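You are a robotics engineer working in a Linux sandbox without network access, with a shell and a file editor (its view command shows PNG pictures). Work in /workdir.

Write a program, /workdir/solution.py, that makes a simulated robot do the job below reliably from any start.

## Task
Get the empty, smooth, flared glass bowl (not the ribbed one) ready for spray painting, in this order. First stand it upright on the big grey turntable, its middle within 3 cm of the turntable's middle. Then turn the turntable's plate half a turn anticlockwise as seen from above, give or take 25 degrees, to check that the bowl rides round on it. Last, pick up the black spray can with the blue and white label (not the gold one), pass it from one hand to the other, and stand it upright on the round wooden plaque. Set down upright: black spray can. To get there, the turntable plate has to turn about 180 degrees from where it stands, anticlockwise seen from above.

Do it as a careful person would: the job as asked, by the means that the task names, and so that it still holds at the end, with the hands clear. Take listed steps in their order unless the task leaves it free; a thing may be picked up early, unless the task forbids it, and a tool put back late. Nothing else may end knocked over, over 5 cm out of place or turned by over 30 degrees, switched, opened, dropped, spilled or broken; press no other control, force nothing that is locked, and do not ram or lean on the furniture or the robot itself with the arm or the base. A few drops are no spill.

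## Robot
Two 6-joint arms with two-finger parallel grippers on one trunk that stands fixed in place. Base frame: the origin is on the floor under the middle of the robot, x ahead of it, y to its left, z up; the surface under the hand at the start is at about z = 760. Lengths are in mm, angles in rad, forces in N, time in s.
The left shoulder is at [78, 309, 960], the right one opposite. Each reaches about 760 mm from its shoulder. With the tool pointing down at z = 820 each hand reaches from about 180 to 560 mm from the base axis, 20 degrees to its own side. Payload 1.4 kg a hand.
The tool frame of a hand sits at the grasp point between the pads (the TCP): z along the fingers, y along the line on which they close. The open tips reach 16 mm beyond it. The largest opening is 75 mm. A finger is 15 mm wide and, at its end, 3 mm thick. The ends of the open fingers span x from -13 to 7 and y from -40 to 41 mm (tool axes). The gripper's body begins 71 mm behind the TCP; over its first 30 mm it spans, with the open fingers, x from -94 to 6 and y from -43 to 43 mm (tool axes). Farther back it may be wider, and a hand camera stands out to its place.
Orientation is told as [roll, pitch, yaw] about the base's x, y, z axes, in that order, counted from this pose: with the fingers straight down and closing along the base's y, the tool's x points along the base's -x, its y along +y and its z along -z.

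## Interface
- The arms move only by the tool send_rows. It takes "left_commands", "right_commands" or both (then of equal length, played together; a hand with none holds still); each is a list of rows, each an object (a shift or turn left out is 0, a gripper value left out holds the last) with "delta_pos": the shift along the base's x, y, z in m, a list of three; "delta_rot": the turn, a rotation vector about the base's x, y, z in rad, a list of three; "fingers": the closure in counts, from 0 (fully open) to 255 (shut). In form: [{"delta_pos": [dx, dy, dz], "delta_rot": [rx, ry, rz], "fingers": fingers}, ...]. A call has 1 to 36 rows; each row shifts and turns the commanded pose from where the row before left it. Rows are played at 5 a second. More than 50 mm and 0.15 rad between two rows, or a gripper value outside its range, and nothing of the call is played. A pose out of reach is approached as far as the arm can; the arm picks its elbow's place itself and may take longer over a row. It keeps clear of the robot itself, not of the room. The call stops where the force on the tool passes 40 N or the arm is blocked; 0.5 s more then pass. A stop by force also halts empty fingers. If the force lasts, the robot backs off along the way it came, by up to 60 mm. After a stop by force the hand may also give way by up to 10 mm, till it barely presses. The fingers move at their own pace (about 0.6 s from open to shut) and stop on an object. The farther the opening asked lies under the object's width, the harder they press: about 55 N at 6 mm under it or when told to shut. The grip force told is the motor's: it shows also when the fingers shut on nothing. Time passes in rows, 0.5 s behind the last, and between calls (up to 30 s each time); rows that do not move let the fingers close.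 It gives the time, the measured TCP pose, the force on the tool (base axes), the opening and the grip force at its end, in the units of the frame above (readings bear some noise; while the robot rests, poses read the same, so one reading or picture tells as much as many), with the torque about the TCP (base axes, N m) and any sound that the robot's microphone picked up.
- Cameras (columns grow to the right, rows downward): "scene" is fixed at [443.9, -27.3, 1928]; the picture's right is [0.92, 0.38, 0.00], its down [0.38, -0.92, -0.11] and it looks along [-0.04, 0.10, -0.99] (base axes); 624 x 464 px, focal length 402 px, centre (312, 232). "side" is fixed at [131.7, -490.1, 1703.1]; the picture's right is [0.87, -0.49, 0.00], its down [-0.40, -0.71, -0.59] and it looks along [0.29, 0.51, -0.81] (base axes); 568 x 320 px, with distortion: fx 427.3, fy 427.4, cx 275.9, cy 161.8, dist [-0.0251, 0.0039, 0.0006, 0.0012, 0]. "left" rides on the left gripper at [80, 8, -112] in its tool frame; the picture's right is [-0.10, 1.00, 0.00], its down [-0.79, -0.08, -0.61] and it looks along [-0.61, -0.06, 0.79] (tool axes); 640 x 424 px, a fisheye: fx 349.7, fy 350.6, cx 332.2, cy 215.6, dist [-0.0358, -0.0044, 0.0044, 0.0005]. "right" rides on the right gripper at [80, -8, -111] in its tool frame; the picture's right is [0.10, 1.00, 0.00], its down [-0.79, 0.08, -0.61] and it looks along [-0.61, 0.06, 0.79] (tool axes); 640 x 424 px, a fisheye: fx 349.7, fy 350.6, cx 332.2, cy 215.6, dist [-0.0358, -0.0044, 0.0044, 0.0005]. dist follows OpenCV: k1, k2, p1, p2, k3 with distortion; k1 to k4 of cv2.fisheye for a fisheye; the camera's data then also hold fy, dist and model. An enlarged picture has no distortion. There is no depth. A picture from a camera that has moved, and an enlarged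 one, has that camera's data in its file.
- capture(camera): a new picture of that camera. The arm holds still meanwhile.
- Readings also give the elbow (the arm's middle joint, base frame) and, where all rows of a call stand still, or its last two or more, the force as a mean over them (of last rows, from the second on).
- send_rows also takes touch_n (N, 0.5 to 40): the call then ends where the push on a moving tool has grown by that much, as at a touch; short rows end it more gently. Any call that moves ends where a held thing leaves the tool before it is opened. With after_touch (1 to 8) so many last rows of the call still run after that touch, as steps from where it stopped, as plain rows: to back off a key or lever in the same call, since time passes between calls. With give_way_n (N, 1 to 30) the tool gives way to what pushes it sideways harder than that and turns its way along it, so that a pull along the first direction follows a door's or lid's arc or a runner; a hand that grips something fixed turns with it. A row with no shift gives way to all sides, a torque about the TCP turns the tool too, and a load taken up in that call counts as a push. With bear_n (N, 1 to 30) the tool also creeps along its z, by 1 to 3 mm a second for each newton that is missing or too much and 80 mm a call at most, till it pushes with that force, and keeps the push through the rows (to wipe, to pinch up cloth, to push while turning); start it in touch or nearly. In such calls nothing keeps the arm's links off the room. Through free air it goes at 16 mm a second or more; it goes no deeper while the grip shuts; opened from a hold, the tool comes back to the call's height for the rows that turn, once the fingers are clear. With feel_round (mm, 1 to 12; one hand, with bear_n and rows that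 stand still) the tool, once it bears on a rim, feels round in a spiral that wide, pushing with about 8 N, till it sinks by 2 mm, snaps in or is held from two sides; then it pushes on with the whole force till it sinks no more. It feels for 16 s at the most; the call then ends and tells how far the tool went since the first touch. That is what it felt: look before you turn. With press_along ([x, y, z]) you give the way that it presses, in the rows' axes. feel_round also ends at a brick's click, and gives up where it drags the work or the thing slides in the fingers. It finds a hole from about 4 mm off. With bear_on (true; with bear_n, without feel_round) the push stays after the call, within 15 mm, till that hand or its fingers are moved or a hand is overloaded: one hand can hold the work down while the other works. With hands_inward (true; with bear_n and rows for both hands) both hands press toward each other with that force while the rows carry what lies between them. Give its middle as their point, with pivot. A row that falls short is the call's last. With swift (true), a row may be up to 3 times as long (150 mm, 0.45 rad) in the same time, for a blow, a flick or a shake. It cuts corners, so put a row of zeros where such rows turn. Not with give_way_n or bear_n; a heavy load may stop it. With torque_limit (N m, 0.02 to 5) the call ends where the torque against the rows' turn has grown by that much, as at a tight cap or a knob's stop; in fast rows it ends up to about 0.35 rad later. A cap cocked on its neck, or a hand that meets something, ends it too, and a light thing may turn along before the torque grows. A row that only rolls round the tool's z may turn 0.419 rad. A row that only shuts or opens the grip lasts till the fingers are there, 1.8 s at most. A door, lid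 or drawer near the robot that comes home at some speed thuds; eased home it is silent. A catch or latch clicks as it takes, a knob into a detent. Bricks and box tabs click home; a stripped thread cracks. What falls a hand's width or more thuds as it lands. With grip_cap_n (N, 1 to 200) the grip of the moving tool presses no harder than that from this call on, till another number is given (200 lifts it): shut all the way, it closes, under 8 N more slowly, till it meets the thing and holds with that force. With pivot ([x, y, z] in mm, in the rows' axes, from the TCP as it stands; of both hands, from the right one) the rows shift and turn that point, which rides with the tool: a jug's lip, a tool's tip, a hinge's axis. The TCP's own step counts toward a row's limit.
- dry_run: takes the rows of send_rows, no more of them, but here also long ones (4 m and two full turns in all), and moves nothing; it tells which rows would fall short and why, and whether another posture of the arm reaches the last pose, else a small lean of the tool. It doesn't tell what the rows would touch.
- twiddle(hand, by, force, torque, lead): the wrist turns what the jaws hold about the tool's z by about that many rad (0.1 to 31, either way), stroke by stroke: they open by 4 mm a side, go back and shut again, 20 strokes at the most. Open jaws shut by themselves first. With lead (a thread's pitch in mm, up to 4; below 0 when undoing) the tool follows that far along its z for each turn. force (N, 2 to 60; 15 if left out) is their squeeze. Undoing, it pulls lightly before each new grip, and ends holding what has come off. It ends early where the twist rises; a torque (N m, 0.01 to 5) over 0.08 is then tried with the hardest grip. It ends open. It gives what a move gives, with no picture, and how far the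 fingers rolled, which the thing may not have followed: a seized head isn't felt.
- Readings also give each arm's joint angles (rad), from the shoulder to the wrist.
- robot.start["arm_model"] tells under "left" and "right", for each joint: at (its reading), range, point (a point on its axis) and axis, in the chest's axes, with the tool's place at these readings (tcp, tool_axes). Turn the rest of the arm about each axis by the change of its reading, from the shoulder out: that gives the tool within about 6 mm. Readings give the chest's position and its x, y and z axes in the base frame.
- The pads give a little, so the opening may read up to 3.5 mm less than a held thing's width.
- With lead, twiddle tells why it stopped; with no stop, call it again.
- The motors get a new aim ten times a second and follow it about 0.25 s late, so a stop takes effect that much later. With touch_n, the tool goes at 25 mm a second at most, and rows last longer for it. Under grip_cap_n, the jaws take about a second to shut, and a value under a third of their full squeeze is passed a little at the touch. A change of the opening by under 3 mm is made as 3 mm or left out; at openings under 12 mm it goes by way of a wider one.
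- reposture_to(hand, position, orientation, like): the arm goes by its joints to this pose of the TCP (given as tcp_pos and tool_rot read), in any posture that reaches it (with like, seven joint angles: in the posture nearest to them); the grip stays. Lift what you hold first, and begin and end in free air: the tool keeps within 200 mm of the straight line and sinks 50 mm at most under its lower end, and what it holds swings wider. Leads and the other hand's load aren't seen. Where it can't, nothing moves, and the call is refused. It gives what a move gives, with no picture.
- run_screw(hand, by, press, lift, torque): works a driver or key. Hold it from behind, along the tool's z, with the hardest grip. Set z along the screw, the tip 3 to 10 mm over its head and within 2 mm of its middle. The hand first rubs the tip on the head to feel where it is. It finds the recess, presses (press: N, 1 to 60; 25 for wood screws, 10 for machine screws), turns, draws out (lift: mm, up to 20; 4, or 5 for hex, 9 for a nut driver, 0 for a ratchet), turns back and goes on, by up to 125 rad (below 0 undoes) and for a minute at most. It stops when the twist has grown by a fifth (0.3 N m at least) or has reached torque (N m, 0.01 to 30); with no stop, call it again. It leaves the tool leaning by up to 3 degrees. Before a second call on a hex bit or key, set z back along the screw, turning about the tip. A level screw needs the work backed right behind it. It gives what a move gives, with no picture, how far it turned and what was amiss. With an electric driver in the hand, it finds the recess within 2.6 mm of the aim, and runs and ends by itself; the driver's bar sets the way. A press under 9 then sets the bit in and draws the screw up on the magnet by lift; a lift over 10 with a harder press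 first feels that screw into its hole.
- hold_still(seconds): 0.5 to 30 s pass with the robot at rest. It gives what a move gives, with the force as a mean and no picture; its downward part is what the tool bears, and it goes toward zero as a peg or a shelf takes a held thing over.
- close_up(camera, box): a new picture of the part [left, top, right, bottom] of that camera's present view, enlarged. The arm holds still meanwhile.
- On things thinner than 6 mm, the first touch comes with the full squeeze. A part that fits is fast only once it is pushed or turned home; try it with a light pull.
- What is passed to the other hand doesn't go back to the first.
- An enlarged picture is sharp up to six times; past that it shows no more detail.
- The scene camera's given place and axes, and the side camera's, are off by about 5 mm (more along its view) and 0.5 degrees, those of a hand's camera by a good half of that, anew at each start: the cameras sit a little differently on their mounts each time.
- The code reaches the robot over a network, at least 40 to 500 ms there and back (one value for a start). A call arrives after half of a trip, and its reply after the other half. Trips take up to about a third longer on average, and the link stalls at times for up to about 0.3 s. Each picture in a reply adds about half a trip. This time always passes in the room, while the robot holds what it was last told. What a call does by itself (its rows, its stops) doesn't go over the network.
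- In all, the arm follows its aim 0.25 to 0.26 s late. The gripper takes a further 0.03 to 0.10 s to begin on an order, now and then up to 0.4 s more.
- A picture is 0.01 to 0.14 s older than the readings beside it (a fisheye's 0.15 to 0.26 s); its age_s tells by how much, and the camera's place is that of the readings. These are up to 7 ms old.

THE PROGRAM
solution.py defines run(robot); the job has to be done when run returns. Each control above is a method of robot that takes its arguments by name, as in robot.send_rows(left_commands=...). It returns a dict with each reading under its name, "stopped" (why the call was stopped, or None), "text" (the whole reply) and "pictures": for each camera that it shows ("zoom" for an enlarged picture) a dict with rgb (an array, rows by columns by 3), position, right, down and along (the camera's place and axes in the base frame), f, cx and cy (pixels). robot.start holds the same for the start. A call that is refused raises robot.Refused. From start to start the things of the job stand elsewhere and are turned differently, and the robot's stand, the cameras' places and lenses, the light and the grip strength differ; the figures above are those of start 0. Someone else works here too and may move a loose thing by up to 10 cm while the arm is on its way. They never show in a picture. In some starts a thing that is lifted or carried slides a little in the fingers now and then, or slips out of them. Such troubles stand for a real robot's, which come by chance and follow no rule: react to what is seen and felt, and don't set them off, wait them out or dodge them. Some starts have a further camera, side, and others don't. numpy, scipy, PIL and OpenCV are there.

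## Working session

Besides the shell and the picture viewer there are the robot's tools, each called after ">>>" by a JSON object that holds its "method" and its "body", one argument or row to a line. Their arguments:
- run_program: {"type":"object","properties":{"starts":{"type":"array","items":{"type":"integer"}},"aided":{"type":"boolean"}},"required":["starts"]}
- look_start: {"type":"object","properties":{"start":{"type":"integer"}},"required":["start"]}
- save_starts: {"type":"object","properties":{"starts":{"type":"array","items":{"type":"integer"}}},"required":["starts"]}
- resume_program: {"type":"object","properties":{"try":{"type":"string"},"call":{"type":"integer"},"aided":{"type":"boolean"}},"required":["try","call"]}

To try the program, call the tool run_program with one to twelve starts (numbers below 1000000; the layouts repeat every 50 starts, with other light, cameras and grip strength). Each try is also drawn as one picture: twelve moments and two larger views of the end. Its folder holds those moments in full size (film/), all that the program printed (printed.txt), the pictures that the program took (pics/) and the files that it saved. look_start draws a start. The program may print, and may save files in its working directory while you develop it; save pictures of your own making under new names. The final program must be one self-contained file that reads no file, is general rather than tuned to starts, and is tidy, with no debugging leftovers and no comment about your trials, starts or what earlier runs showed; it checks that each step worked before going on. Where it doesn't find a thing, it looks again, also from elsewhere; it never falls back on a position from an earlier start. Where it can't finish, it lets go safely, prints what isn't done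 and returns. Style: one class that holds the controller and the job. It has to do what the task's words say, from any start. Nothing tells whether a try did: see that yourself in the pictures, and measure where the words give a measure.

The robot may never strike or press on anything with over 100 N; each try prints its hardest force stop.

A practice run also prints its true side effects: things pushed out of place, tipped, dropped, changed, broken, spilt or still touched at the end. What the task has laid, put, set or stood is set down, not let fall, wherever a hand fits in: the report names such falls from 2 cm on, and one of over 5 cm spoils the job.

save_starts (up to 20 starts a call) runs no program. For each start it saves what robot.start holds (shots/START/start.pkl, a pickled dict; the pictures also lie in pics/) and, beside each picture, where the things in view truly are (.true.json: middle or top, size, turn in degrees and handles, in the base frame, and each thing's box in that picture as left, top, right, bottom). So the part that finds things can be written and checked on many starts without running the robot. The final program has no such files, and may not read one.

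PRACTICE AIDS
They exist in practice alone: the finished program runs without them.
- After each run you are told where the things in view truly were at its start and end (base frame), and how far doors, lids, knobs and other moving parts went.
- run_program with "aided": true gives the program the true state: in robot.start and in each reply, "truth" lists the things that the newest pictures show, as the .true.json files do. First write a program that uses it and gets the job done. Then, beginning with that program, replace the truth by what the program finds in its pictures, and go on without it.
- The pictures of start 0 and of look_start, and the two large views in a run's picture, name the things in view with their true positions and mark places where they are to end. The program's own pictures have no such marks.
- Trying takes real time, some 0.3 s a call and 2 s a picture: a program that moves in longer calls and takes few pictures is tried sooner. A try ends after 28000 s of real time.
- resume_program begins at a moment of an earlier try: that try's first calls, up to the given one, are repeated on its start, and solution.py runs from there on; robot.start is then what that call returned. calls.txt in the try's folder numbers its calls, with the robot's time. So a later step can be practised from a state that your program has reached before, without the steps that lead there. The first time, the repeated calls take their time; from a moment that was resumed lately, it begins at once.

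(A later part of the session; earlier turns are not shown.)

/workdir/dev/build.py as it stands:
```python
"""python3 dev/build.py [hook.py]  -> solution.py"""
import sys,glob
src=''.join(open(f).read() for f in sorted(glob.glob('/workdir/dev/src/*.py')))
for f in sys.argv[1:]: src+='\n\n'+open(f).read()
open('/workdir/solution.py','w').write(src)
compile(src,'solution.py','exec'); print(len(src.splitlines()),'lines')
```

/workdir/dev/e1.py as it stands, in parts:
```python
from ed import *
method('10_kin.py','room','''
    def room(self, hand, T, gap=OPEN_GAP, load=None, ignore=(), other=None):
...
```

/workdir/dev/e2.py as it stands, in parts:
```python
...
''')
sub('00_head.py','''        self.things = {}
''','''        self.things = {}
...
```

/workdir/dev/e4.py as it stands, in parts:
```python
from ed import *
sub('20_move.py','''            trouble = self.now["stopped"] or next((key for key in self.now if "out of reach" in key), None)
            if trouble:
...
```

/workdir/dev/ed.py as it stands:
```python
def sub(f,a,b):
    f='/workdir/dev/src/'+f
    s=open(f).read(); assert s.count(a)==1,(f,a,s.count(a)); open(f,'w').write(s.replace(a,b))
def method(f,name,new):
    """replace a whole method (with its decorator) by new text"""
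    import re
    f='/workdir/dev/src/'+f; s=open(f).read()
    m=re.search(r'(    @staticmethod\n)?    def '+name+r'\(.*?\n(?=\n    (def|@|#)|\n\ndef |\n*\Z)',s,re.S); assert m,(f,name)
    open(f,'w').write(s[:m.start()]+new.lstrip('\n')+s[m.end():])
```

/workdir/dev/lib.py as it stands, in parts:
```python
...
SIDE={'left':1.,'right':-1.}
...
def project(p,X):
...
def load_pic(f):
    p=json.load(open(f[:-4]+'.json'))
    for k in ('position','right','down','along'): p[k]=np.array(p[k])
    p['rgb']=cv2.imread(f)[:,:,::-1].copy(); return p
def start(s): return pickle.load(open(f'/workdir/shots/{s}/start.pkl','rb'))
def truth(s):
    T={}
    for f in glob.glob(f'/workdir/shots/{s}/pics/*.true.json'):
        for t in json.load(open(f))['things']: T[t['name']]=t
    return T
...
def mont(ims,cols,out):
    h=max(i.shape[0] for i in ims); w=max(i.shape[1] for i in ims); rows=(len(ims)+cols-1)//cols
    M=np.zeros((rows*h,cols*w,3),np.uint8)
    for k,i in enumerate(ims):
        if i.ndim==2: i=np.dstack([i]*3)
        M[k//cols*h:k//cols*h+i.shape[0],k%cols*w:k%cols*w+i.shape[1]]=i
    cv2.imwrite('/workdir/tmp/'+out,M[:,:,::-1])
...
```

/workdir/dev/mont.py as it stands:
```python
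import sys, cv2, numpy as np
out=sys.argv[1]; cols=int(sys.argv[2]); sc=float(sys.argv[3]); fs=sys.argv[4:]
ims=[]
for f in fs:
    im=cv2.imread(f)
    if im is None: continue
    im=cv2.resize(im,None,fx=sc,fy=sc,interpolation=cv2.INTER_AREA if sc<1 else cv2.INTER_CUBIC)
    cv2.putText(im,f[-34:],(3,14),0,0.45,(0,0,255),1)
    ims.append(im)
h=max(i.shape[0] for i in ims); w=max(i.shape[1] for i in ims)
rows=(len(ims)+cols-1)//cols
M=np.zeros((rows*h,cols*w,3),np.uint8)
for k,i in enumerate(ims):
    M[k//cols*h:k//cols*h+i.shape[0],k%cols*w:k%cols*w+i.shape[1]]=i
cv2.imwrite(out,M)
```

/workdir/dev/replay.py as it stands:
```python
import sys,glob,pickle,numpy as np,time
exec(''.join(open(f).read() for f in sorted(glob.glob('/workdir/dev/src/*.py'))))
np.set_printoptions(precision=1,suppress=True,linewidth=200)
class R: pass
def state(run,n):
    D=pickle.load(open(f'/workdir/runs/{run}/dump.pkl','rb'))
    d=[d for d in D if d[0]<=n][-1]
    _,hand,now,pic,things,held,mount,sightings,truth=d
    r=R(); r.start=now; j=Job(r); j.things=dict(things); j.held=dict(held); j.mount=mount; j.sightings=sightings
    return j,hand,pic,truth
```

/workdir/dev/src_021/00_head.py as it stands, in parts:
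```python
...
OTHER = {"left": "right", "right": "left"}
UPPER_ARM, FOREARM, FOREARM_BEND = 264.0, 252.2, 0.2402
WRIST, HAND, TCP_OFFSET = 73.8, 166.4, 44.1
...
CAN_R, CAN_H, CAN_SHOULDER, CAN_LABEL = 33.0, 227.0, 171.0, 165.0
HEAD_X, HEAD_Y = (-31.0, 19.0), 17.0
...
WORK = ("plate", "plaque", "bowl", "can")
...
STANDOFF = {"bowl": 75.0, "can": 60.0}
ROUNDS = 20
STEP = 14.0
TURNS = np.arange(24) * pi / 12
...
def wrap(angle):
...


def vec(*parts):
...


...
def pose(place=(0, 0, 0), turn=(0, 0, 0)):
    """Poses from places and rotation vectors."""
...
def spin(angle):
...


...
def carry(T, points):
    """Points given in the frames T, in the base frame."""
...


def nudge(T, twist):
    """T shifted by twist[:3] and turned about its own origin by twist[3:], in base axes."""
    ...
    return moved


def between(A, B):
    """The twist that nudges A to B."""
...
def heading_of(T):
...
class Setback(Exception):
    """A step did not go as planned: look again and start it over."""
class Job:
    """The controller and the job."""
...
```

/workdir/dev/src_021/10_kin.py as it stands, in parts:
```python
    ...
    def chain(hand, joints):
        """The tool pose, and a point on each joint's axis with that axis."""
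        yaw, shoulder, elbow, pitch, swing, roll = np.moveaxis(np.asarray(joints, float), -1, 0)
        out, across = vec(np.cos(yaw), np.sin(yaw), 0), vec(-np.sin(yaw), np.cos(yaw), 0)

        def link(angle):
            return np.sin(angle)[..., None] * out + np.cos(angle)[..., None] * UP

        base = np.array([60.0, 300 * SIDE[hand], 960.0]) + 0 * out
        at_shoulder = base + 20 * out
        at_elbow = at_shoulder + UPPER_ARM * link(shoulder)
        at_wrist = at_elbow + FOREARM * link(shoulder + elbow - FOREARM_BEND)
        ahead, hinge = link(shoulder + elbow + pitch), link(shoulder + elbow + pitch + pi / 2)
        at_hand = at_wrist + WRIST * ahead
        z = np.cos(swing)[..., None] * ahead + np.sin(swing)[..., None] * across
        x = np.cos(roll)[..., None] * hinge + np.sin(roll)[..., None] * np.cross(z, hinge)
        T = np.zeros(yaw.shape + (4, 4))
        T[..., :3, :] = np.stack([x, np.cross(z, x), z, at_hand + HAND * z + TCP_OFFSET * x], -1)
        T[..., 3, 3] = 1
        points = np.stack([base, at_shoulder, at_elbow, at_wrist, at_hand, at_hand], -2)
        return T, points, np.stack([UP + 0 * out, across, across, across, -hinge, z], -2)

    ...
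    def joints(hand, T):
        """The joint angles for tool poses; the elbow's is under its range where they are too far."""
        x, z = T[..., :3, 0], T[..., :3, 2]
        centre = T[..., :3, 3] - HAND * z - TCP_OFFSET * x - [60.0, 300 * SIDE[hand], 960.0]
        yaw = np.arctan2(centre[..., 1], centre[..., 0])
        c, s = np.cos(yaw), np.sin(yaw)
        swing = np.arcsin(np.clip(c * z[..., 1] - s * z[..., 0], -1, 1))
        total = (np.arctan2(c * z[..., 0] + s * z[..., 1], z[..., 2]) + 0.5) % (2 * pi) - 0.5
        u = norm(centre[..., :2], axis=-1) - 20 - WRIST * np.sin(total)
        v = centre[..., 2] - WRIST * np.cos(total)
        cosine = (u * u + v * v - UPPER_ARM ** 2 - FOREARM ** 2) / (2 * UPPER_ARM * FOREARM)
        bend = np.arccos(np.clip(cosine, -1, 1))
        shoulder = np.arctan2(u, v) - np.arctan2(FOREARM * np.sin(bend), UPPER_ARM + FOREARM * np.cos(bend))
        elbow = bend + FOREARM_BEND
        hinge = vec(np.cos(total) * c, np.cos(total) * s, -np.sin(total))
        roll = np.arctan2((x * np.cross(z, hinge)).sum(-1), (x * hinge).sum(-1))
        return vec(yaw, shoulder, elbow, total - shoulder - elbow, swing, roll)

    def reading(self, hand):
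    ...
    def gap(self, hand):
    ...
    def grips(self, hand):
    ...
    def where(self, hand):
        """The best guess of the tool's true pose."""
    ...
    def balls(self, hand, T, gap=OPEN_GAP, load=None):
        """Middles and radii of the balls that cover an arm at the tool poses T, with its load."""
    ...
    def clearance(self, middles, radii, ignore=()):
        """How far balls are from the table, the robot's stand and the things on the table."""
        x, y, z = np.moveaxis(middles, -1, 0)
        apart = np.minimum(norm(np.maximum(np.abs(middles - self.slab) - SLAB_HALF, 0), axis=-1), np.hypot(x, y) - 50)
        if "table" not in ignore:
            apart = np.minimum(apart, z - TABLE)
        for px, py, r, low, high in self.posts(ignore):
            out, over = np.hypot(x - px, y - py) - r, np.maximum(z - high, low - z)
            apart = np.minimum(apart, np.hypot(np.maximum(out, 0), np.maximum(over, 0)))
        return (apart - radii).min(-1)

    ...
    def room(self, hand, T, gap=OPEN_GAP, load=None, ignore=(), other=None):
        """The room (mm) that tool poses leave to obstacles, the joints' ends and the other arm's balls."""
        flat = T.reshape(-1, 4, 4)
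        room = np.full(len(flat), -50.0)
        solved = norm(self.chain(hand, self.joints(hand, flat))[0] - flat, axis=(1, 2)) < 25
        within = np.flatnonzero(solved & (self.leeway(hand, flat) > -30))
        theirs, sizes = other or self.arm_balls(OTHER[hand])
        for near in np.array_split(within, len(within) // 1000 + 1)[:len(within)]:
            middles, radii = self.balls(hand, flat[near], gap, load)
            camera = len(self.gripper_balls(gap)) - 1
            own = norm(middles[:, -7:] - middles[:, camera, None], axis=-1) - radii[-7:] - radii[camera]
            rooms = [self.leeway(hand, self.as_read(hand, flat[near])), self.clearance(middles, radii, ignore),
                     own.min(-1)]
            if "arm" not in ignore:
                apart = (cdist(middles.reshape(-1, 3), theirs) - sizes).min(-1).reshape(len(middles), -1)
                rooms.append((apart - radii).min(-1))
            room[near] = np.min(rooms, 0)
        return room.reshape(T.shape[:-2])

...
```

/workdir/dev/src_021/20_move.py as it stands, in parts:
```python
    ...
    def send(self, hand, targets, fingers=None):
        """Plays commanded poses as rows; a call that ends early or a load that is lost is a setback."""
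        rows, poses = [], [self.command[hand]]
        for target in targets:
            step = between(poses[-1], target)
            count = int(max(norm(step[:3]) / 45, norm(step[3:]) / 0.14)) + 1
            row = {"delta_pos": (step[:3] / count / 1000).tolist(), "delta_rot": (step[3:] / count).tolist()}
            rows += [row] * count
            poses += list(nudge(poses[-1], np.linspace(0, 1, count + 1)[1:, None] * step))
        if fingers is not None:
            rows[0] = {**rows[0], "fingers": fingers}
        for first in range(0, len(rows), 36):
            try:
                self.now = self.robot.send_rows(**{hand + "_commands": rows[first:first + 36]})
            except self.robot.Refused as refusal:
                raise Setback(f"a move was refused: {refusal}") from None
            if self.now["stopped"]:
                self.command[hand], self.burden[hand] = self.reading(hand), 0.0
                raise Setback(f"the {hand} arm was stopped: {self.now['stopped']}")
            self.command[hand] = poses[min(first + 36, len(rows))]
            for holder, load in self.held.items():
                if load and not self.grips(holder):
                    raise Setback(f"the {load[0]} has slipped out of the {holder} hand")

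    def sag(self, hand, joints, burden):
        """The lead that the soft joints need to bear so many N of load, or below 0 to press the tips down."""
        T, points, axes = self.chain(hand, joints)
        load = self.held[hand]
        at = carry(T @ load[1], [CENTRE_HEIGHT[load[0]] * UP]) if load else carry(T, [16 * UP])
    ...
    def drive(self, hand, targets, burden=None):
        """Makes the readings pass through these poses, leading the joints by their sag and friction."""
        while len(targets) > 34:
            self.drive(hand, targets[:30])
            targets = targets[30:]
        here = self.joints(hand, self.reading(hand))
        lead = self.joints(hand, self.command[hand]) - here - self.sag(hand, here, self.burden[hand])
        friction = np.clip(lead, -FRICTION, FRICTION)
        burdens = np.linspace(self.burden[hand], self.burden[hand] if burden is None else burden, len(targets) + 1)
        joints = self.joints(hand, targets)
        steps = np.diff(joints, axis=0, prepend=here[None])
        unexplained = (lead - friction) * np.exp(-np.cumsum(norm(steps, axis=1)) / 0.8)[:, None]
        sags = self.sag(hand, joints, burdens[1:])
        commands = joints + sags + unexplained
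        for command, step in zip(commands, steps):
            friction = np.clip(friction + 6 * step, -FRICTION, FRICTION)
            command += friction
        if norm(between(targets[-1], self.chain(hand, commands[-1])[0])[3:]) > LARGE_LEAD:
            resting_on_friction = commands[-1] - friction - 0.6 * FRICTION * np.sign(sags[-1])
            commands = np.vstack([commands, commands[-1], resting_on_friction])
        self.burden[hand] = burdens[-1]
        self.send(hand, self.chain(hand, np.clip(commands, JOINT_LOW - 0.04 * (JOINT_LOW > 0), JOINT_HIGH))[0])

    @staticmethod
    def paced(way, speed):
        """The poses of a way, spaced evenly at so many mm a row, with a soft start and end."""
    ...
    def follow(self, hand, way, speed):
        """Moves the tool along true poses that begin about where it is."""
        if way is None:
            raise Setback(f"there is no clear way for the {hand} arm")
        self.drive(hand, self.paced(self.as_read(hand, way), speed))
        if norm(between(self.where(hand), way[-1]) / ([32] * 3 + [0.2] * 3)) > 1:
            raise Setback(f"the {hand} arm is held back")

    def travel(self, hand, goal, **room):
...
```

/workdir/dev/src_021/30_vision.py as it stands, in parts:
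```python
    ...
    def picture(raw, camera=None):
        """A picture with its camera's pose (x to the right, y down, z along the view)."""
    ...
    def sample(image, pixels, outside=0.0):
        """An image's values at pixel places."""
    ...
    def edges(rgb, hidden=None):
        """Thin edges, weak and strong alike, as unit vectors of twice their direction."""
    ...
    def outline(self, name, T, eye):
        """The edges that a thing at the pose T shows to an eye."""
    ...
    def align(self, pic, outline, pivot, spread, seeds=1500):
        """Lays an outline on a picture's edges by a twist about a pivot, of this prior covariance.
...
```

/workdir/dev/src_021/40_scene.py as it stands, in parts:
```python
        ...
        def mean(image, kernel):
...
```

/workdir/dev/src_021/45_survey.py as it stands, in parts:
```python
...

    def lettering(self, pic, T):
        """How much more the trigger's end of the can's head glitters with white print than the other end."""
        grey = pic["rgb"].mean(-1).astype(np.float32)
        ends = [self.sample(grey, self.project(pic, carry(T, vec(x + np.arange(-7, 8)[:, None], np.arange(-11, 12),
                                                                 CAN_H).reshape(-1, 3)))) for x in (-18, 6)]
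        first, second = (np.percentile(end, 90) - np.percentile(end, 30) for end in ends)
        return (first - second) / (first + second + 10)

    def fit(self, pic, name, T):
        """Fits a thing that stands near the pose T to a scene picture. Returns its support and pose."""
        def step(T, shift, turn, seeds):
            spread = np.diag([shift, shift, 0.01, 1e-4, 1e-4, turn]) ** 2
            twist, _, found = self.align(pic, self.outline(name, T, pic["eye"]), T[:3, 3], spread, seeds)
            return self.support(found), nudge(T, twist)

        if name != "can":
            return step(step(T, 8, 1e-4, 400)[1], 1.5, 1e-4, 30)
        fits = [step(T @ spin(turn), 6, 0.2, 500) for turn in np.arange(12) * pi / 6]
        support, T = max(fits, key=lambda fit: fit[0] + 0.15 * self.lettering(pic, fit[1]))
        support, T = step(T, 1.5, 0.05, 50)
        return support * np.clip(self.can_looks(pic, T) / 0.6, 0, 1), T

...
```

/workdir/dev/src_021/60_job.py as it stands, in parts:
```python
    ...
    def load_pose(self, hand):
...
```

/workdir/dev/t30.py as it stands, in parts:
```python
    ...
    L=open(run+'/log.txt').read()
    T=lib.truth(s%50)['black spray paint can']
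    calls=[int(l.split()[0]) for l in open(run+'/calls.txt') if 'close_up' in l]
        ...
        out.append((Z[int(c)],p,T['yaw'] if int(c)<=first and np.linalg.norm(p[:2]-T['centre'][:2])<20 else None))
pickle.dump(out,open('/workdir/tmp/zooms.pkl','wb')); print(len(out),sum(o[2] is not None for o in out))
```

```bash
cd /workdir/dev; cat > t32.py <<'EOF'
from replay import *
import lib,json
Z=pickle.load(open('/workdir/tmp/zoomfits.pkl','rb'))
r=R(); r.start=lib.start(0); j=Job(r)
def new(pic,T,k=11):
    top=carry(T,vec(*np.meshgrid(np.arange(-40,5,0.5),np.arange(-25,25,0.5)),CAN_H))
    grey=j.sample(pic['rgb'].mean(-1).astype(np.float32),j.project(pic,top))
    ground=cv2.morphologyEx(grey,cv2.MORPH_OPEN,np.ones((k,k)))
    return float(np.minimum((grey-ground)/(ground+20),1)[28:72,30:58].mean())
ims=[]; rows=[]
for f,p,yaw,fits in Z:
    raw=lib.load_pic(f); pic=j.picture(raw)
    sup=np.array([a for a,_ in fits]); hd=np.array([heading_of(T) for _,T in fits])
    old=np.array([j.lettering(pic,T) for _,T in fits]); nw=np.array([new(pic,T) for _,T in fits])
    res=[]
    for sc in (sup+0.15*old, sup+nw):
        b=sc.argmax(); ref=radians(yaw) if yaw is not None else hd[(sup+nw).argmax()]
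        good=np.abs(wrap(hd-ref))<0.15
        res.append((sc[good].max() if good.any() else -1)-sc[np.abs(wrap(hd-ref))>0.3].max())
    b=(sup+nw).argmax(); bad=np.abs(wrap(hd-hd[b]))>0.3
    rows.append((*res,nw[b],nw[bad].max(),sup[b]-sup[bad].max(),yaw is not None))
    top=carry(fits[b][1],vec(*np.meshgrid(np.arange(-45,35,1),np.arange(-35,35,1)),CAN_H))
    ims.append(j.sample(pic['rgb'],j.project(pic,top)))
rows=np.array(rows,float); np.set_printoptions(precision=2)
for i,n in enumerate(['old margin','new margin','print best','print other','support margin']): print(n,np.percentile(rows[:,i],[0,1,3,10,50,90,100]),(rows[:,i]<0).sum())
lib.mont(ims,16,'heads.png')
EOF
python3 t32.py
```

```text
old margin [-0.1  -0.04 -0.01  0.01  0.09  0.16  0.23] 9
new margin [-0.    0.08  0.1   0.15  0.26  0.37  0.49] 1
print best [0.26 0.26 0.27 0.3  0.34 0.4  0.47] 0
print other [0.08 0.13 0.13 0.17 0.23 0.28 0.45] 0
support margin [-0.11 -0.08 -0.04 -0.    0.07  0.12  0.18] 16
```

View /workdir/tmp/heads.png

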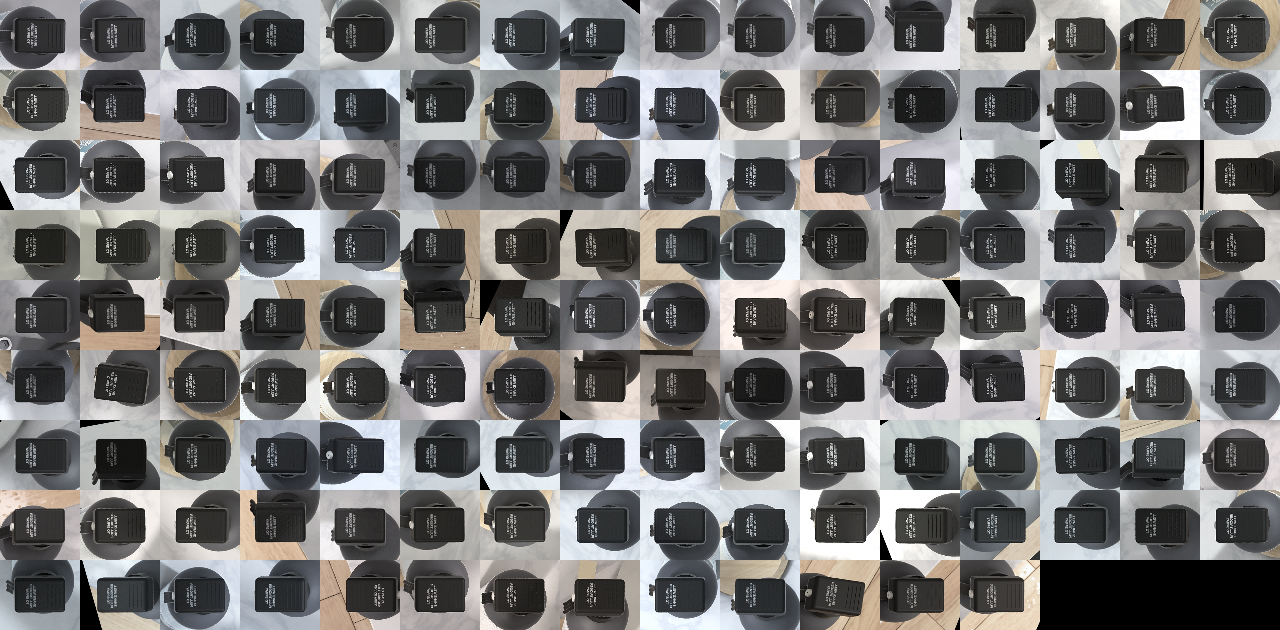

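```bash
cd /workdir/dev; cat > /tmp/e.py <<'EOF'
import sys; sys.path.insert(0,'/workdir/dev')
from ed import *
method('45_survey.py','lettering','''
    def lettering(self, pic, T):
        """How much fine white print on black shows at the trigger's end of the head of a can at the pose T."""
        top = carry(T, vec(*np.meshgrid(np.arange(-31, -5, 0.5), np.arange(-17, 17, 0.5)), CAN_H))
        grey = self.sample(pic["rgb"], self.project(pic, top)).mean(-1)
        behind = cv2.morphologyEx(grey, cv2.MORPH_OPEN, np.ones((11, 11)))
        return np.minimum((grey - behind) / (behind + 20), 1)[12:-12, 12:-12].mean()
''')
sub('45_survey.py','''        support, T = max(fits, key=lambda fit: fit[0] + 0.15 * self.lettering(pic, fit[1]))
        support, T = step(T, 1.5, 0.05, 50)
''','''        T = max(fits, key=lambda fit: fit[0] + self.lettering(pic, fit[1]))[1]
        fits = [step(T @ spin(turn), 1.5, 0.06, 100) for turn in (-0.2, -0.1, 0, 0.1, 0.2)]
        support, T = max(fits, key=lambda fit: fit[0])
''')
EOF
python3 /tmp/e.py; cat > t33.py <<'EOF'
from replay import *
import lib,json
Z=pickle.load(open('/workdir/tmp/zooms.pkl','rb'))
r=R(); r.start=lib.start(0); j=Job(r); j.rng=np.random.default_rng(int(sys.argv[1]))
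ims=[]; err=[]; sups=[]
for f,p,yaw in Z:
    raw=lib.load_pic(f); pic=j.picture(raw); pic['hidden']=np.zeros(pic['rgb'].shape[:2],bool); pic['edges']=j.edges(pic['rgb'])
    sup,T=j.fit(pic,'can',pose(p+np.r_[j.rng.normal(size=2)*4,0],(0,0,j.rng.uniform(0,6))))
    sups.append(sup)
    if yaw is not None:
        err.append(np.degrees(wrap(heading_of(T)-radians(yaw))))
        if abs(err[-1])>4: print(f,err[-1],sup)
    if norm(T[:2,3]-p[:2])>3.5: print(f,'shift',T[:2,3]-p[:2],sup)
    top=carry(T,vec(*np.meshgrid(np.arange(-45,35,1),np.arange(-35,35,1)),CAN_H))
    ims.append(j.sample(pic['rgb'],j.project(pic,top)))
np.set_printoptions(precision=2)
print(np.percentile(np.abs(err),[50,90,100]),np.percentile(sups,[0,5,50]))
lib.mont(ims,16,f'heads{sys.argv[1]}.png')
EOF
python3 t33.py 1 & python3 t33.py 2; wait
```

```text
/workdir/runs/021_start86/pics/011_zoom.png -179.2269678702378 0.70083386
[  0.51   1.25 179.23] [0.59 0.66 0.78]
[0.46 1.15 2.72] [0.6  0.66 0.78]
```

```bash
cd /workdir/dev; cat > t34.py <<'EOF'
from replay import *
import lib,json
Z=pickle.load(open('/workdir/tmp/zooms.pkl','rb'))
r=R(); r.start=lib.start(0); j=Job(r)
f,p,yaw=[z for z in Z if '021_start86/pics/011' in z[0]][0]
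raw=lib.load_pic(f); pic=j.picture(raw); pic['hidden']=np.zeros(pic['rgb'].shape[:2],bool); pic['edges']=j.edges(pic['rgb'])
print(p,yaw,lib.truth(36)['black spray paint can']['centre'])
np.set_printoptions(precision=2)
for k in range(6):
    T0=pose(p+np.r_[j.rng.normal(size=2)*6,0],(0,0,j.rng.uniform(0,6))); fits=[]
    for turn in np.arange(12)*pi/6:
        T=T0@spin(turn); spread=np.diag([6,6,0.01,1e-4,1e-4,0.2])**2
        tw,_,found=j.align(pic,j.outline('can',T,pic['eye']),T[:3,3],spread,500); T=nudge(T,tw); fits.append((j.support(found),j.lettering(pic,T),np.degrees(wrap(heading_of(T)-radians(yaw))),*(T[:2,3]-p[:2])))
    fits=np.array(fits); print(T0[:2,3]-p[:2]); print(fits[np.argsort(-fits[:,0]-fits[:,1])[:3]])
EOF
python3 t34.py
```

```text
[519.3 222.8 760. ] 156.0 [515.0, 226.0, 873.0]
[ 0.75 -0.79]
[[   0.8     0.29   -0.21   -0.02   -0.04]
 [   0.68    0.27 -179.88    0.12   -0.08]
 [   0.65    0.3    -1.11    0.03   -0.16]]
[-3.26  5.18]
[[   0.67    0.43 -179.69    0.26   -0.11]
 [   0.76    0.29   -0.19    0.06   -0.03]
 [   0.59    0.39 -173.18    0.38   -0.07]]
[ 13.33 -14.36]
[[   0.37    0.5  -179.64   10.66   -5.05]
 [   0.53    0.31    0.15   -0.1    -0.06]
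 [   0.58    0.26  -36.69    0.3     0.16]]
[0.35 6.13]
[[   0.74    0.29   -0.21    0.06   -0.04]
 [   0.63    0.38 -179.77    0.22   -0.1 ]
 [   0.51    0.43 -171.46    0.47    0.09]]
[-5.13 -5.94]
[[   0.81    0.29   -0.18    0.01   -0.06]
 [   0.67    0.3    -1.17    0.02   -0.16]
 [   0.69    0.25 -179.83    0.09   -0.09]]
[12.11  2.86]
[[   0.67    0.43 -179.68    0.28   -0.14]
 [   0.79    0.3    -0.2     0.1    -0.05]
 [   0.6     0.41 -173.99    0.39   -0.08]]
```

```bash
cd /workdir/dev; cat >> t34.py <<'EOF'
ims=[]
for d in (0,pi):
    T=pose(p+[0.25,-0.1,0],(0,0,radians(yaw)+d))
    top = carry(T, vec(*np.meshgrid(np.arange(-31, -5, 0.5), np.arange(-17, 17, 0.5)), CAN_H))
    grey = j.sample(pic["rgb"], j.project(pic, top)).mean(-1)
    behind = cv2.morphologyEx(grey, cv2.MORPH_OPEN, np.ones((11, 11)))
    print(j.lettering(pic,T))
    ims+=[cv2.resize(x.astype(np.uint8),None,fx=4,fy=4) for x in (grey,behind,255*np.minimum((grey-behind)/(behind+20),1))]
lib.mont(ims,6,'p.png')
EOF
sed -i 's/for k in range(6)/for k in range(0)/' t34.py; python3 t34.py
```

```text
[519.3 222.8 760. ] 156.0 [515.0, 226.0, 873.0]
0.2943221464127892
0.3815171074168545
```

View /workdir/tmp/p.png

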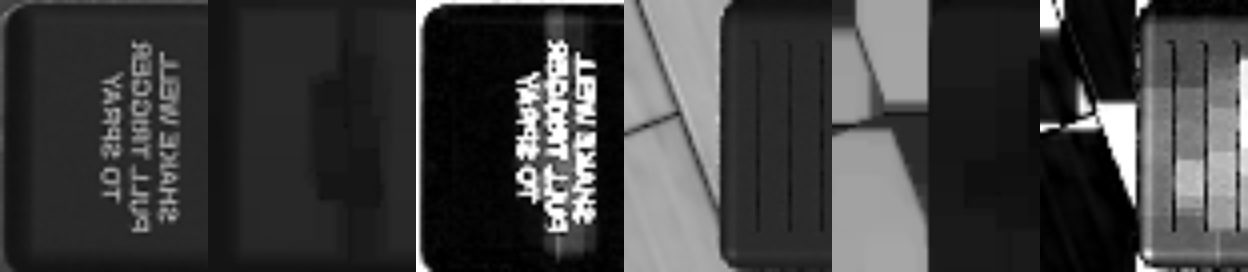

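```bash
cd /workdir/dev; cat > /tmp/e.py <<'EOF'
import sys; sys.path.insert(0,'/workdir/dev')
from ed import *
method('45_survey.py','lettering','''
    def lettering(self, pic, T):
        """How well the top of a can at the pose T shows as plain black, with white print toward the trigger."""
        x, y = np.meshgrid(np.arange(HEAD_X[0] + 2, HEAD_X[1] - 2, 0.5), np.arange(2 - HEAD_Y, HEAD_Y - 2, 0.5))
        grey = self.sample(pic["rgb"], self.project(pic, carry(T, vec(x, y, CAN_H)))).mean(-1) + 20
        light = np.clip(grey / np.percentile(grey, 30) - 1.25, 0, 0.5) * 2
        printed = (np.abs(x + 13) < 6.5) & (np.abs(y) < 13)
        return light[printed].mean() - 3 * light[~printed].mean()
''')
EOF
python3 /tmp/e.py; sed -i 's/nw=np.array(\[new(pic,T)/nw=np.array([j.lettering(pic,T)/' t32.py; python3 t32.py;  python3 t33.py 1 & python3 t33.py 2; wait
```

```text
old margin [0.07 0.08 0.09 0.13 0.2  0.3  0.35] 0
new margin [0.22 0.47 0.49 0.53 0.72 1.   1.45] 0
print best [0.23 0.25 0.26 0.29 0.34 0.42 0.46] 0
print other [-0.78 -0.72 -0.71 -0.52 -0.22 -0.06  0.16] 135
support margin [-0.09 -0.05 -0.03 -0.    0.07  0.12  0.18] 15
[0.49 1.13 2.76] [0.59 0.66 0.78]
[0.46 1.15 2.72] [0.6  0.66 0.78]
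```

View /workdir/tmp/heads1.png

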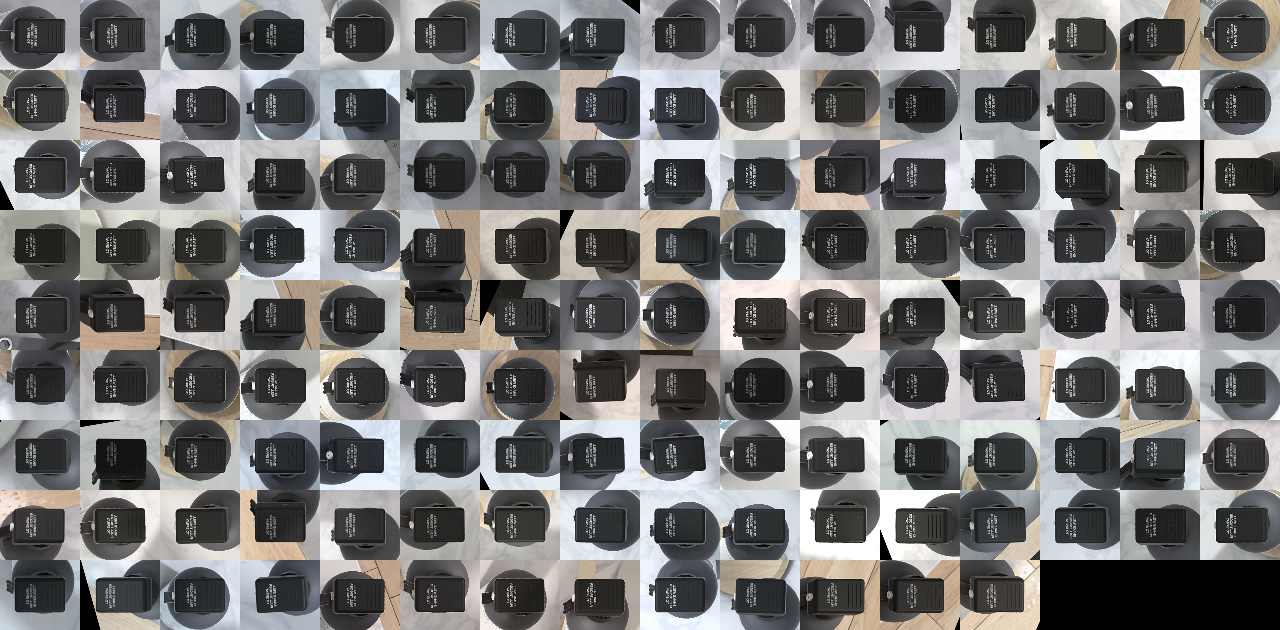

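```bash
cd /workdir/dev; grep -B4 -A4 'would meet' ../runs/016_start35/log.txt ../runs/018_start36/log.txt -h | cut -c1-150; cat > t35.py <<'EOF'
from replay import *
j,hand,pic,truth=state('021_start80',158)
j.things['can']=j.load_pose('left')
print(j.now['left_tcp_pos'],j.joints('left',j.reading('left')))
import json
print([k for k in j.now])
EOF
python3 t35.py; grep -n -A8 '^16[01] ' ../runs/021_start80/calls.txt | head
```

```text
#195 t360 SIGHT right can sup 0.64 change [-13.4  -0.7   9.7] [ 0.3 -0.5  0. ] err [-21.1  -2.4  -4.8] [-4.5 -0.3  1.6] | vs true [-12.    1.4   1.4] 
#196 t362   r 8r  at [449. 240. 919.] miss [0.8 0.5 0.9] [-0.  -0.3 -0.1] B0.0/-0.7 F [-2. -6.  2.] w 74.6  
#197 t364   r 5r f255 at [449. 242. 919.] moved [-0.1  1.6  0. ] [-0.1  0.   0.3] B0.0/-0.4 F [-2. -2.  2.] w 62.4  
#198 t366   l 5r  at [ 428.  231. 1010.] miss [-0.4 -0.2 -0.7] [ 0.1  0.1 -0. ] B2.8/2.5 F [ 2. -0. -4.] w 37.8  
#199 t367   r 7r  at [449. 242. 921.] miss [ 0.8 -0.1  1.8] [ 0.3 -0.1 -0.1] B0.0/5.0 F [-1. -1. -2.] w 62.4 the right arm did not get there: right ha
#199 t367 SAY Setback: the right arm did not get there: right hand out of reach, approached as far as the arm can.
#200 t369   l 5r  at [ 428.  231. 1011.] miss [0.2 0.1 0.6] [-0.1 -0.   0.1] B5.5/5.1 F [ 0. -0. -5.] w 37.8  
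#201 t371   r 5r f0 at [451. 244. 930.] moved [1.2 2.2 9.2] [ 2.3 -0.8  0.1] B0.0/-2.0 F [-0.  1. -3.] w 74.9  
#202 t372   r 5r  at [451. 244. 931.] miss [0.1 0.  0.4] [ 0.1 -0.  -0.1] B0.0/-2.0 F [-1.  1. -2.] w 74.9  
--
#179 t413   r 13r  at [409.  46. 896.] miss [  1.7  10.9 -27.5] [-14.8   7.    1.8] B5.5/4.3 F [-0.  0.  4.] w 64.7  
#179 t413 SAY Setback: the right arm is held back.
#180 t415   r 5r  at [409.  46. 896.] miss [ 0.3 -0.1 -0.1] [0. 0. 0.] B5.5/4.3 F [ 0. -2.  5.] w 64.7  
#182 t416 LOAD right can sup 0.46 change [-4.4 -2.1 -3.4] [-0.8  2.4  0.8] | vs true [  8.1   4.8 -23.4] tilt 18.2/18 z767.0 dyaw -3
#183 t420   r 17r  at [406.  50. 893.] miss [ 14.6  40.7 -12.8] [-18.8   8.3   3.9] B5.5/1.6 F [ 6.  6. 17.] w 64.7  {'right hand out of reach, approa
#183 t420 SAY Setback: the right arm is held back.
#184 t422   r 7r  at [405.  50. 892.] miss [-1.2  0.4 -0.3] [-0.2  0.   0.3] B5.5/1.7 F [ 6.  7. 15.] w 64.7  
#186 t424 LOAD right can sup 0.47 change [  2.2  -3.1 -14.5] [ 0.9 -2.7  0.5] | vs true [  4.   -1.  -39.1] tilt 19.2/20 z767.0 dyaw -3
#187 t429   r 17r  at [392.  23. 892.] miss [  2.7  20.5 -23.7] [-11.2   7.7   2.4] B5.5/2.0 F [ 6.  8. 14.] w 64.7  
[392.6, 103.5, 1005.0] [-0.5  0.4  1.3  1.2 -0.1  0.3]
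['stopped', 'time_s', 'left_tcp_pos', 'left_tool_rot', 'left_force', 'left_mean force', 'left_moment', 'left_grip_width', 'left_gripper_force', 'left_joint angles', 'left_elbow', 'right_tcp_pos', 'right_tool_rot', 'right_force', 'right_mean force', 'right_moment', 'right_grip_width', 'right_gripper_force', 'right_joint angles', 'right_elbow', "left joints allow a turn about the tool's z of", 'chest position', 'chest axes']
160:160 325.9 s send_rows
161:161 328.6 s send_rows
162-162 330.2 s send_rows
163-163 331.3 s send_rows
164-164 338.3 s send_rows
165-165 341.1 s send_rows
166-166 342.8 s send_rows
167-167 343.7 s send_rows
168-168 343.9 s capture
169-169 345.3 s send_rows
```

```bash
cd /workdir; cat > solution.py <<'EOF'
import pickle
def run(robot):
    pickle.dump({k:v for k,v in robot.start.items() if k!='pictures'},open('now.pkl','wb'))
    print(robot.start['text'])
EOF
```

```text
(no output)
```

>>> {"method": "resume_program", "body": {
  "try": "021_start80",
  "call": 161
}}

```text
start 80: the program ran to its end; ended at 329 s after 0 calls; force stops 0; side effects: black paint is still touched; picture: runs/022_start80/film.png
truly, at the start (base frame, mm): flared bowl middle [586.0, 167.0, 807.0], turned 109.0 degrees; turntable top [628.0, -142.0, 786.0], turned -90.0 degrees; turntable plate middle [628.0, -142.0, 782.0], turned to 0.0 degrees (shut 0.0, open 360.0); black spray paint can middle [403.0, 289.0, 873.0], turned -11.0 degrees; round wooden plaque middle [421.0, -46.0, 766.0], turned 87.0 degrees; black can trigger middle [373.0, 295.0, 960.0], turned to -0.0 degrees (shut 0.0, open 17.0); ribbed bowl middle [638.0, 402.0, 804.0], turned -90.0 degrees
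truly, at the end (base frame, mm): flared bowl middle [626.0, -140.0, 833.0], turned -70.0 degrees; turntable top [628.0, -142.0, 786.0], turned 93.0 degrees; turntable plate middle [628.0, -142.0, 782.0], turned to 183.0 degrees (shut 0.0, open 360.0); black spray paint can middle [390.0, 97.0, 903.0], turned -46.0 degrees; round wooden plaque middle [421.0, -46.0, 766.0], turned 87.0 degrees; black can trigger middle [370.0, 117.0, 990.0], turned to -0.0 degrees (shut 0.0, open 17.0); ribbed bowl middle [638.0, 402.0, 804.0], turned -90.0 degrees
truly, parts that move: turntable plate turns from 0 (shut) to 360 (open) degrees: 0 at the start, -1.5 to 183 on the way, 183 at the end; black can trigger turns from 0 (shut) to 17 (open) degrees: -0 at the start, -0 to -0 on the way, -0 at the end; wire stand turns from 0 (shut) to 60 (open) degrees: -0 at the start, -0 to -0 on the way, -0 at the end; glue gun trigger turns from 0 (shut) to 18 (open) degrees: -0 at the start, -0 to -0 on the way, -0 at the end; loaded glue stick slides from 0 (shut) to 100 (open) mm: 30 at the start, 30 to 30 on the way, 30 at the end; outlet switch turns from -14 (shut) to 14 (open) degrees: 14 at the start, 14 to 14 on the way, 14 at the end
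time_s: 328.6
left_tcp_pos: [392.9, 102.8, 1005.4]
left_tool_rot: [-0.021, -0.283, -0.798]
left_force: [-3.5, 2.1, -6.4]
left_moment: [0.03, 0.04, 0.01]
left_grip_width: 37.7
left_gripper_force: 50.0
left_joint angles: [0.524, 0.372, 0.0, 1.271, 1.232, 1.475, -0.264]
left_elbow: [160.1, 242.1, 1206.1]
right_tcp_pos: [315.5, 42.0, 1122.9]
right_tool_rot: [-0.072, 0.887, 2.941]
right_force: [1.1, -6.1, -3.2]
right_moment: [0.12, -0.01, -0.07]
right_grip_width: 75.0
right_gripper_force: 0.0
right_joint angles: [1.302, 0.37, 0.0, 1.201, 1.375, 2.443, -1.766]
right_elbow: [91.0, -188.9, 1206.0]
right hand out of reach, approached as far as the arm can: row 10 (row 10: the arm would meet the other arm; short by 15.0 mm and 0.07 rad)
right joints allow a turn about the tool's z of: [0.0, -0.175]
chest position: [0.0, -0.1, 959.9]
chest axes: [[1.0, 0.0, -0.0001], [0.0, 1.0, 0.0], [0.0001, 0.0, 1.0]]
```

```bash
cd /workdir/dev; python3 build.py hook.py; cat > t35.py <<'EOF'
from replay import *
j,hand,pic,truth=state('021_start80',158)
j.now=pickle.load(open('../runs/022_start80/now.pkl','rb'))
for name,f in (('true',j.where),('read',j.reading)):
    a,ra=j.balls('left',f('left'),j.gap('left')); b,rb=j.balls('right',f('right'),75)
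    D=cdist(a,b)-ra[:,None]-rb
    for k in np.argsort(D,axis=None)[:4]:
        i,l=np.unravel_index(k,D.shape); print(name,D[i,l].round(1),i,l,len(a),a[i],b[l],ra[i],rb[l])
print(j.joints('right',j.reading('right')))
EOF
python3 t35.py; python3 mont.py /tmp/m.png 1 1.5 ../runs/022_start80/film/$(ls ../runs/022_start80/film | tail -1)
```

```text
1542 lines
true 20.0 28 14 66 [ 352.5   76.3 1082.6] [ 329.8   71.6 1115.2] 15.0 5.0
true 25.7 28 15 66 [ 352.5   76.3 1082.6] [ 321.1   74.3 1118.4] 15.0 7.0
true 27.4 32 14 66 [ 368.4   60.1 1090.3] [ 329.8   71.6 1115.2] 15.0 5.0
true 28.1 45 14 66 [ 393.8   81.9 1121.1] [ 329.8   71.6 1115.2] 32.0 5.0
read 28.3 28 14 66 [ 360.8   90.7 1081.3] [ 330.4   79.5 1117.1] 15.0 5.0
read 29.2 57 53 66 [ 176.7  232.7 1244.8] [ 175.9  120.1 1205.6] 46.0 44.0
read 29.4 58 53 66 [ 219.1  208.2 1258.2] [ 175.9  120.1 1205.6] 38.0 44.0
read 31.0 56 53 66 [ 160.3  242.1 1206. ] [ 175.9  120.1 1205.6] 48.0 44.0
[ 1.3  0.4  1.2  1.4 -0.9 -1.8]
```

View /tmp/m.png

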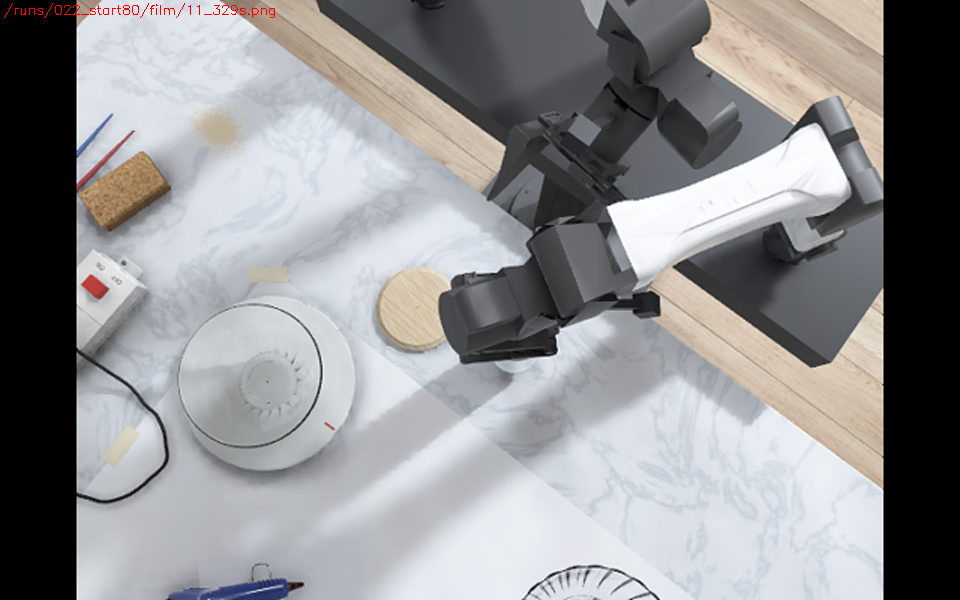

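```bash
cd /workdir/dev; cat > t36.py <<'EOF'
from replay import *
ways=vec(np.cos(TURNS),np.sin(TURNS))
def beyond(j,hand,T,gap):
    m,r=j.balls(hand,T,gap)
    marks=np.array([(60,300),(60,-300),(400,0)]+[T[:2,3] for n,T in j.things.items() if n in WORK])
    return ((m[...,:2]@ways.T-(marks@ways.T).max(0)).max(-1)+r).max(-1)
out=[]
for run in sorted(glob.glob('/workdir/runs/019*')+glob.glob('/workdir/runs/02[01]*')):
    D=pickle.load(open(run+'/dump.pkl','rb'))
    for k,(n,hand,now,pic,things,held,mount,sightings,truth) in enumerate(D):
        r=R(); r.start=now; j=Job(r); j.things=things
        out.append((beyond(j,hand,pic['tool'],j.gap(hand)),k<4,run[-11:],n))
b=np.array([o[0] for o in out]); look=np.array([o[1] for o in out])
print('look',np.percentile(b[look],[10,50,90,100]),'work',np.percentile(b[~look],[10,50,90,99,100]))
print(sorted([(round(o[0]),*o[2:]) for o in out if not o[1]])[-12:])
for hand in SIDE:
    print(beyond(j,hand,j.chain(hand,[1.25*SIDE[hand],-0.35,1.65,1.25,0,0])[0],75))
j.things={}
import lib
for s in range(40):
    r.start=lib.start(s); j=Job(r); print([round(beyond(j,h,j.reading(h),75)) for h in SIDE],end=' ')
print([round(beyond(j,hand,j.chain(hand,[1.25*SIDE[hand],-0.35,1.65,1.25,0,0])[0],75)) for hand in SIDE])
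EOF
python3 t36.py
```

```text
look [ 15.   48.1 191.4 291. ] work [ 15.4  43.  167.3 258.2 294.7]
[(256, '019_start60', 31), (257, '020_start60', 31), (258, '021_start89', 133), (264, '021_start81', 134), (265, '019_start61', 157), (269, '021_start87', 136), (269, '021_start89', 196), (271, '021_start84', 133), (273, '019_start58', 124), (273, '020_start74', 163), (280, '019_start62', 85), (295, '019_start62', 66)]
299.5572346710367
298.55485814530834
[357, 143] [360, 145] [146, 65] [348, 224] [263, 282] [133, 141] [365, 83] [361, 136] [359, 151] [355, 214] [365, 132] [364, 143] [263, 262] [137, 86] [356, 146] [356, 153] [356, 215] [35, 289] [354, 151] [348, 215] [359, 144] [371, 73] [135, 134] [359, 144] [144, 71] [349, 219] [362, 144] [368, 78] [357, 141] [362, 74] [369, 136] [352, 154] [358, 150] [362, 69] [139, 149] [361, 81] [140, 141] [364, 143] [362, 79] [64, 145] [301, 301]
```

```bash
cd /workdir/dev; python3 t24.py $(seq 0 39) > /tmp/t24_before.txt & cd /workdir/dev; sleep 3; cat > /tmp/e.py <<'EOF'
import sys; sys.path.insert(0,'/workdir/dev')
from ed import *
sub('00_head.py','''UPPER_ARM, FOREARM,''','''SHOULDER = {hand: np.array([60.0, 300 * side, 960.0]) for hand, side in SIDE.items()}
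UPPER_ARM, FOREARM,''')
sub('00_head.py','''ROUNDS = 20
''','''ROAM = 350.0  # how far an arm may go beyond the area between the shoulders and the job's things
ROUNDS = 20
''')
sub('10_kin.py','base = np.array([60.0, 300 * SIDE[hand], 960.0]) + 0 * out','base = SHOULDER[hand] + 0 * out')
sub('10_kin.py','TCP_OFFSET * x - [60.0, 300 * SIDE[hand], 960.0]','TCP_OFFSET * x - SHOULDER[hand]')
sub('10_kin.py','''        """How far balls are from the table, the robot's stand and the things on the table."""''','''        """How far balls are from the table, the robot's stand, the things on the table and the unknown room around."""''')
sub('10_kin.py','''        if "table" not in ignore:
''','''        if all(name in self.things for name in WORK):
            ways = vec(np.cos(TURNS), np.sin(TURNS), 0).T
            area = np.array([*SHOULDER.values(), *(self.things[name][:3, 3] for name in WORK)])
            apart = np.minimum(apart, ROAM - (middles @ ways - (area @ ways).max(0)).max(-1))
        if "table" not in ignore:
''')
sub('10_kin.py','''        """The room (mm) that tool poses leave to obstacles, the joints' ends and the other arm's balls."""''','''        """The room (mm) that tool poses leave to obstacles, the joints' ends and, counted half, the other arm."""''')
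sub('10_kin.py','rooms.append((apart - radii).min(-1))','rooms.append((apart - radii).min(-1) / 2)')
sub('20_move.py','''            self.command[hand] = poses[min(first + 36, len(rows))]
            for holder, load in self.held.items():
                if load and not self.grips(holder):
                    raise Setback(f"the {load[0]} has slipped out of the {holder} hand")
''','''            self.command[hand] = poses[min(first + 36, len(rows))]
            for holder, load in self.held.items():
                if load and not self.grips(holder):
                    raise Setback(f"the {load[0]} has slipped out of the {holder} hand")
            if "out of reach" in self.now["text"]:
                joints = self.joints(hand, self.reading(hand))
                self.command[hand] = self.chain(hand, joints + self.sag(hand, joints, self.burden[hand]))[0]
                return
''')
sub('20_move.py','''        """Plays commanded poses as rows; a call that ends early or a load that is lost is a setback."""''','''        """Plays commanded poses as rows, up to one that falls short. A stop or a lost load is a setback."""''')
sub('20_move.py','''JOINT_HIGH))[0])
''','''JOINT_HIGH))[0])
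        if norm(between(self.reading(hand), targets[-1]) / ([32] * 3 + [0.2] * 3)) > 1:
            raise Setback(f"the {hand} arm is held back")
''')
sub('20_move.py','''        if norm(between(self.where(hand), way[-1]) / ([32] * 3 + [0.2] * 3)) > 1:
            raise Setback(f"the {hand} arm is held back")
''','')
EOF
python3 /tmp/e.py; python3 t24.py $(seq 0 39) > /tmp/t24_after.txt; wait; paste -d'\n' /tmp/t24_before.txt /tmp/t24_after.txt | awk 'NR%2{a=$0;next}{x=a;y=$0;sub(/ [0-9.]+s land/," land",x);sub(/ [0-9.]+s land/," land",y); if(x!=y){print a; print $0}}' | cut -c1-150; for f in before after; do grep -o '[0-9.]*s land' /tmp/t24_$f.txt | awk '{s+=$1; if($1+0>m)m=$1+0}END{print s/NR,m,NR}'; done
```

```text
 2 bowl 0.2 right 17 | n22 left h125 tilt70 camup -> h216 tilt60 camdn at [395.  69. 802.] 1.6s land 4/4
 2 bowl 0.2 right 17 | n22 left h125 tilt70 camup -> h217 tilt50 camdn at [395.  69. 802.] 1.9s land 4/4
 4 bowl 0.2 right 59 | n53 left h125 tilt70 camup -> h218 tilt30 camdn at [ 255. -140.  790.] 2.6s land 4/4
 4 bowl 0.2 right 59 | n52 left h125 tilt70 camup -> h218 tilt30 camdn at [ 255. -140.  790.] 3.4s land 4/4
13 bowl 1.1 right 10 | n27 left h216 tilt60 camdn -> h125 tilt90 camdn at [472. 188. 802.] 1.7s land 4/4
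13 bowl 1.1 right 10 | n27 left h217 tilt50 camdn -> h125 tilt90 camdn at [472. 188. 802.] 1.9s land 4/4
21 bowl 0.6 right 23 | n30 left h216 tilt70 camdn -> h145 tilt70 camup at [324.  53. 802.] 1.8s land 4/4
21 bowl 0.6 right 23 | n30 left h217 tilt50 camdn -> h145 tilt70 camup at [324.  53. 802.] 3.0s land 4/4
22 bowl 0.1 right 23 | n29 left h125 tilt70 camup -> h216 tilt80 camdn at [525.  85. 790.] 1.6s land 4/4
22 bowl 0.1 right 23 | n29 left h125 tilt70 camup -> h217 tilt50 camdn at [480.  -5. 790.] 2.1s land 4/4
27 bowl 0.1 right 56 | n46 left h125 tilt70 camup -> h216 tilt60 camdn at [390.  85. 790.] 2.5s land 4/4
27 bowl 0.1 right 56 | n46 left h125 tilt70 camup -> h217 tilt50 camdn at [390.  85. 790.] 2.7s land 4/4
30 bowl 0.1 right 39 | n41 left h218 tilt20 camdn -> h125 tilt70 camup at [390.  85. 790.] 5.2s land 4/4
30 bowl 0.1 right 39 | n41 left h218 tilt20 camdn -> h105 tilt70 camup at [390.  85. 790.] 7.8s land 4/4
36 bowl 0.3 right 27 | n32 left h218 tilt30 camdn -> h125 tilt90 camdn at [525. 220. 790.] 2.3s land 3/4
36 bowl 0.3 right 27 | n32 left h218 tilt30 camdn -> h125 tilt90 camdn at [408.  33. 802.] 2.8s land 3/4
37 bowl 0.9 left 41 | n42 left h125 tilt70 camup -> h216 tilt70 camdn at [390.  -5. 790.] 2.5s land 4/4
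37 bowl 0.9 left 41 | n42 left h125 tilt70 camup -> h216 tilt60 camdn at [390.  -5. 790.] 2.6s land 4/4
39 bowl 0.7 right 39 | n40 left h216 tilt70 camdn -> h145 tilt70 camup at [386. -21. 802.] 2.0s land 2/4
39 bowl 0.7 right 39 | n40 left h145 tilt90 camdn -> h218 tilt30 camdn at [386. -21. 802.] 2.3s land 4/4
2.38 5.2 40
2.835 7.8 40
```

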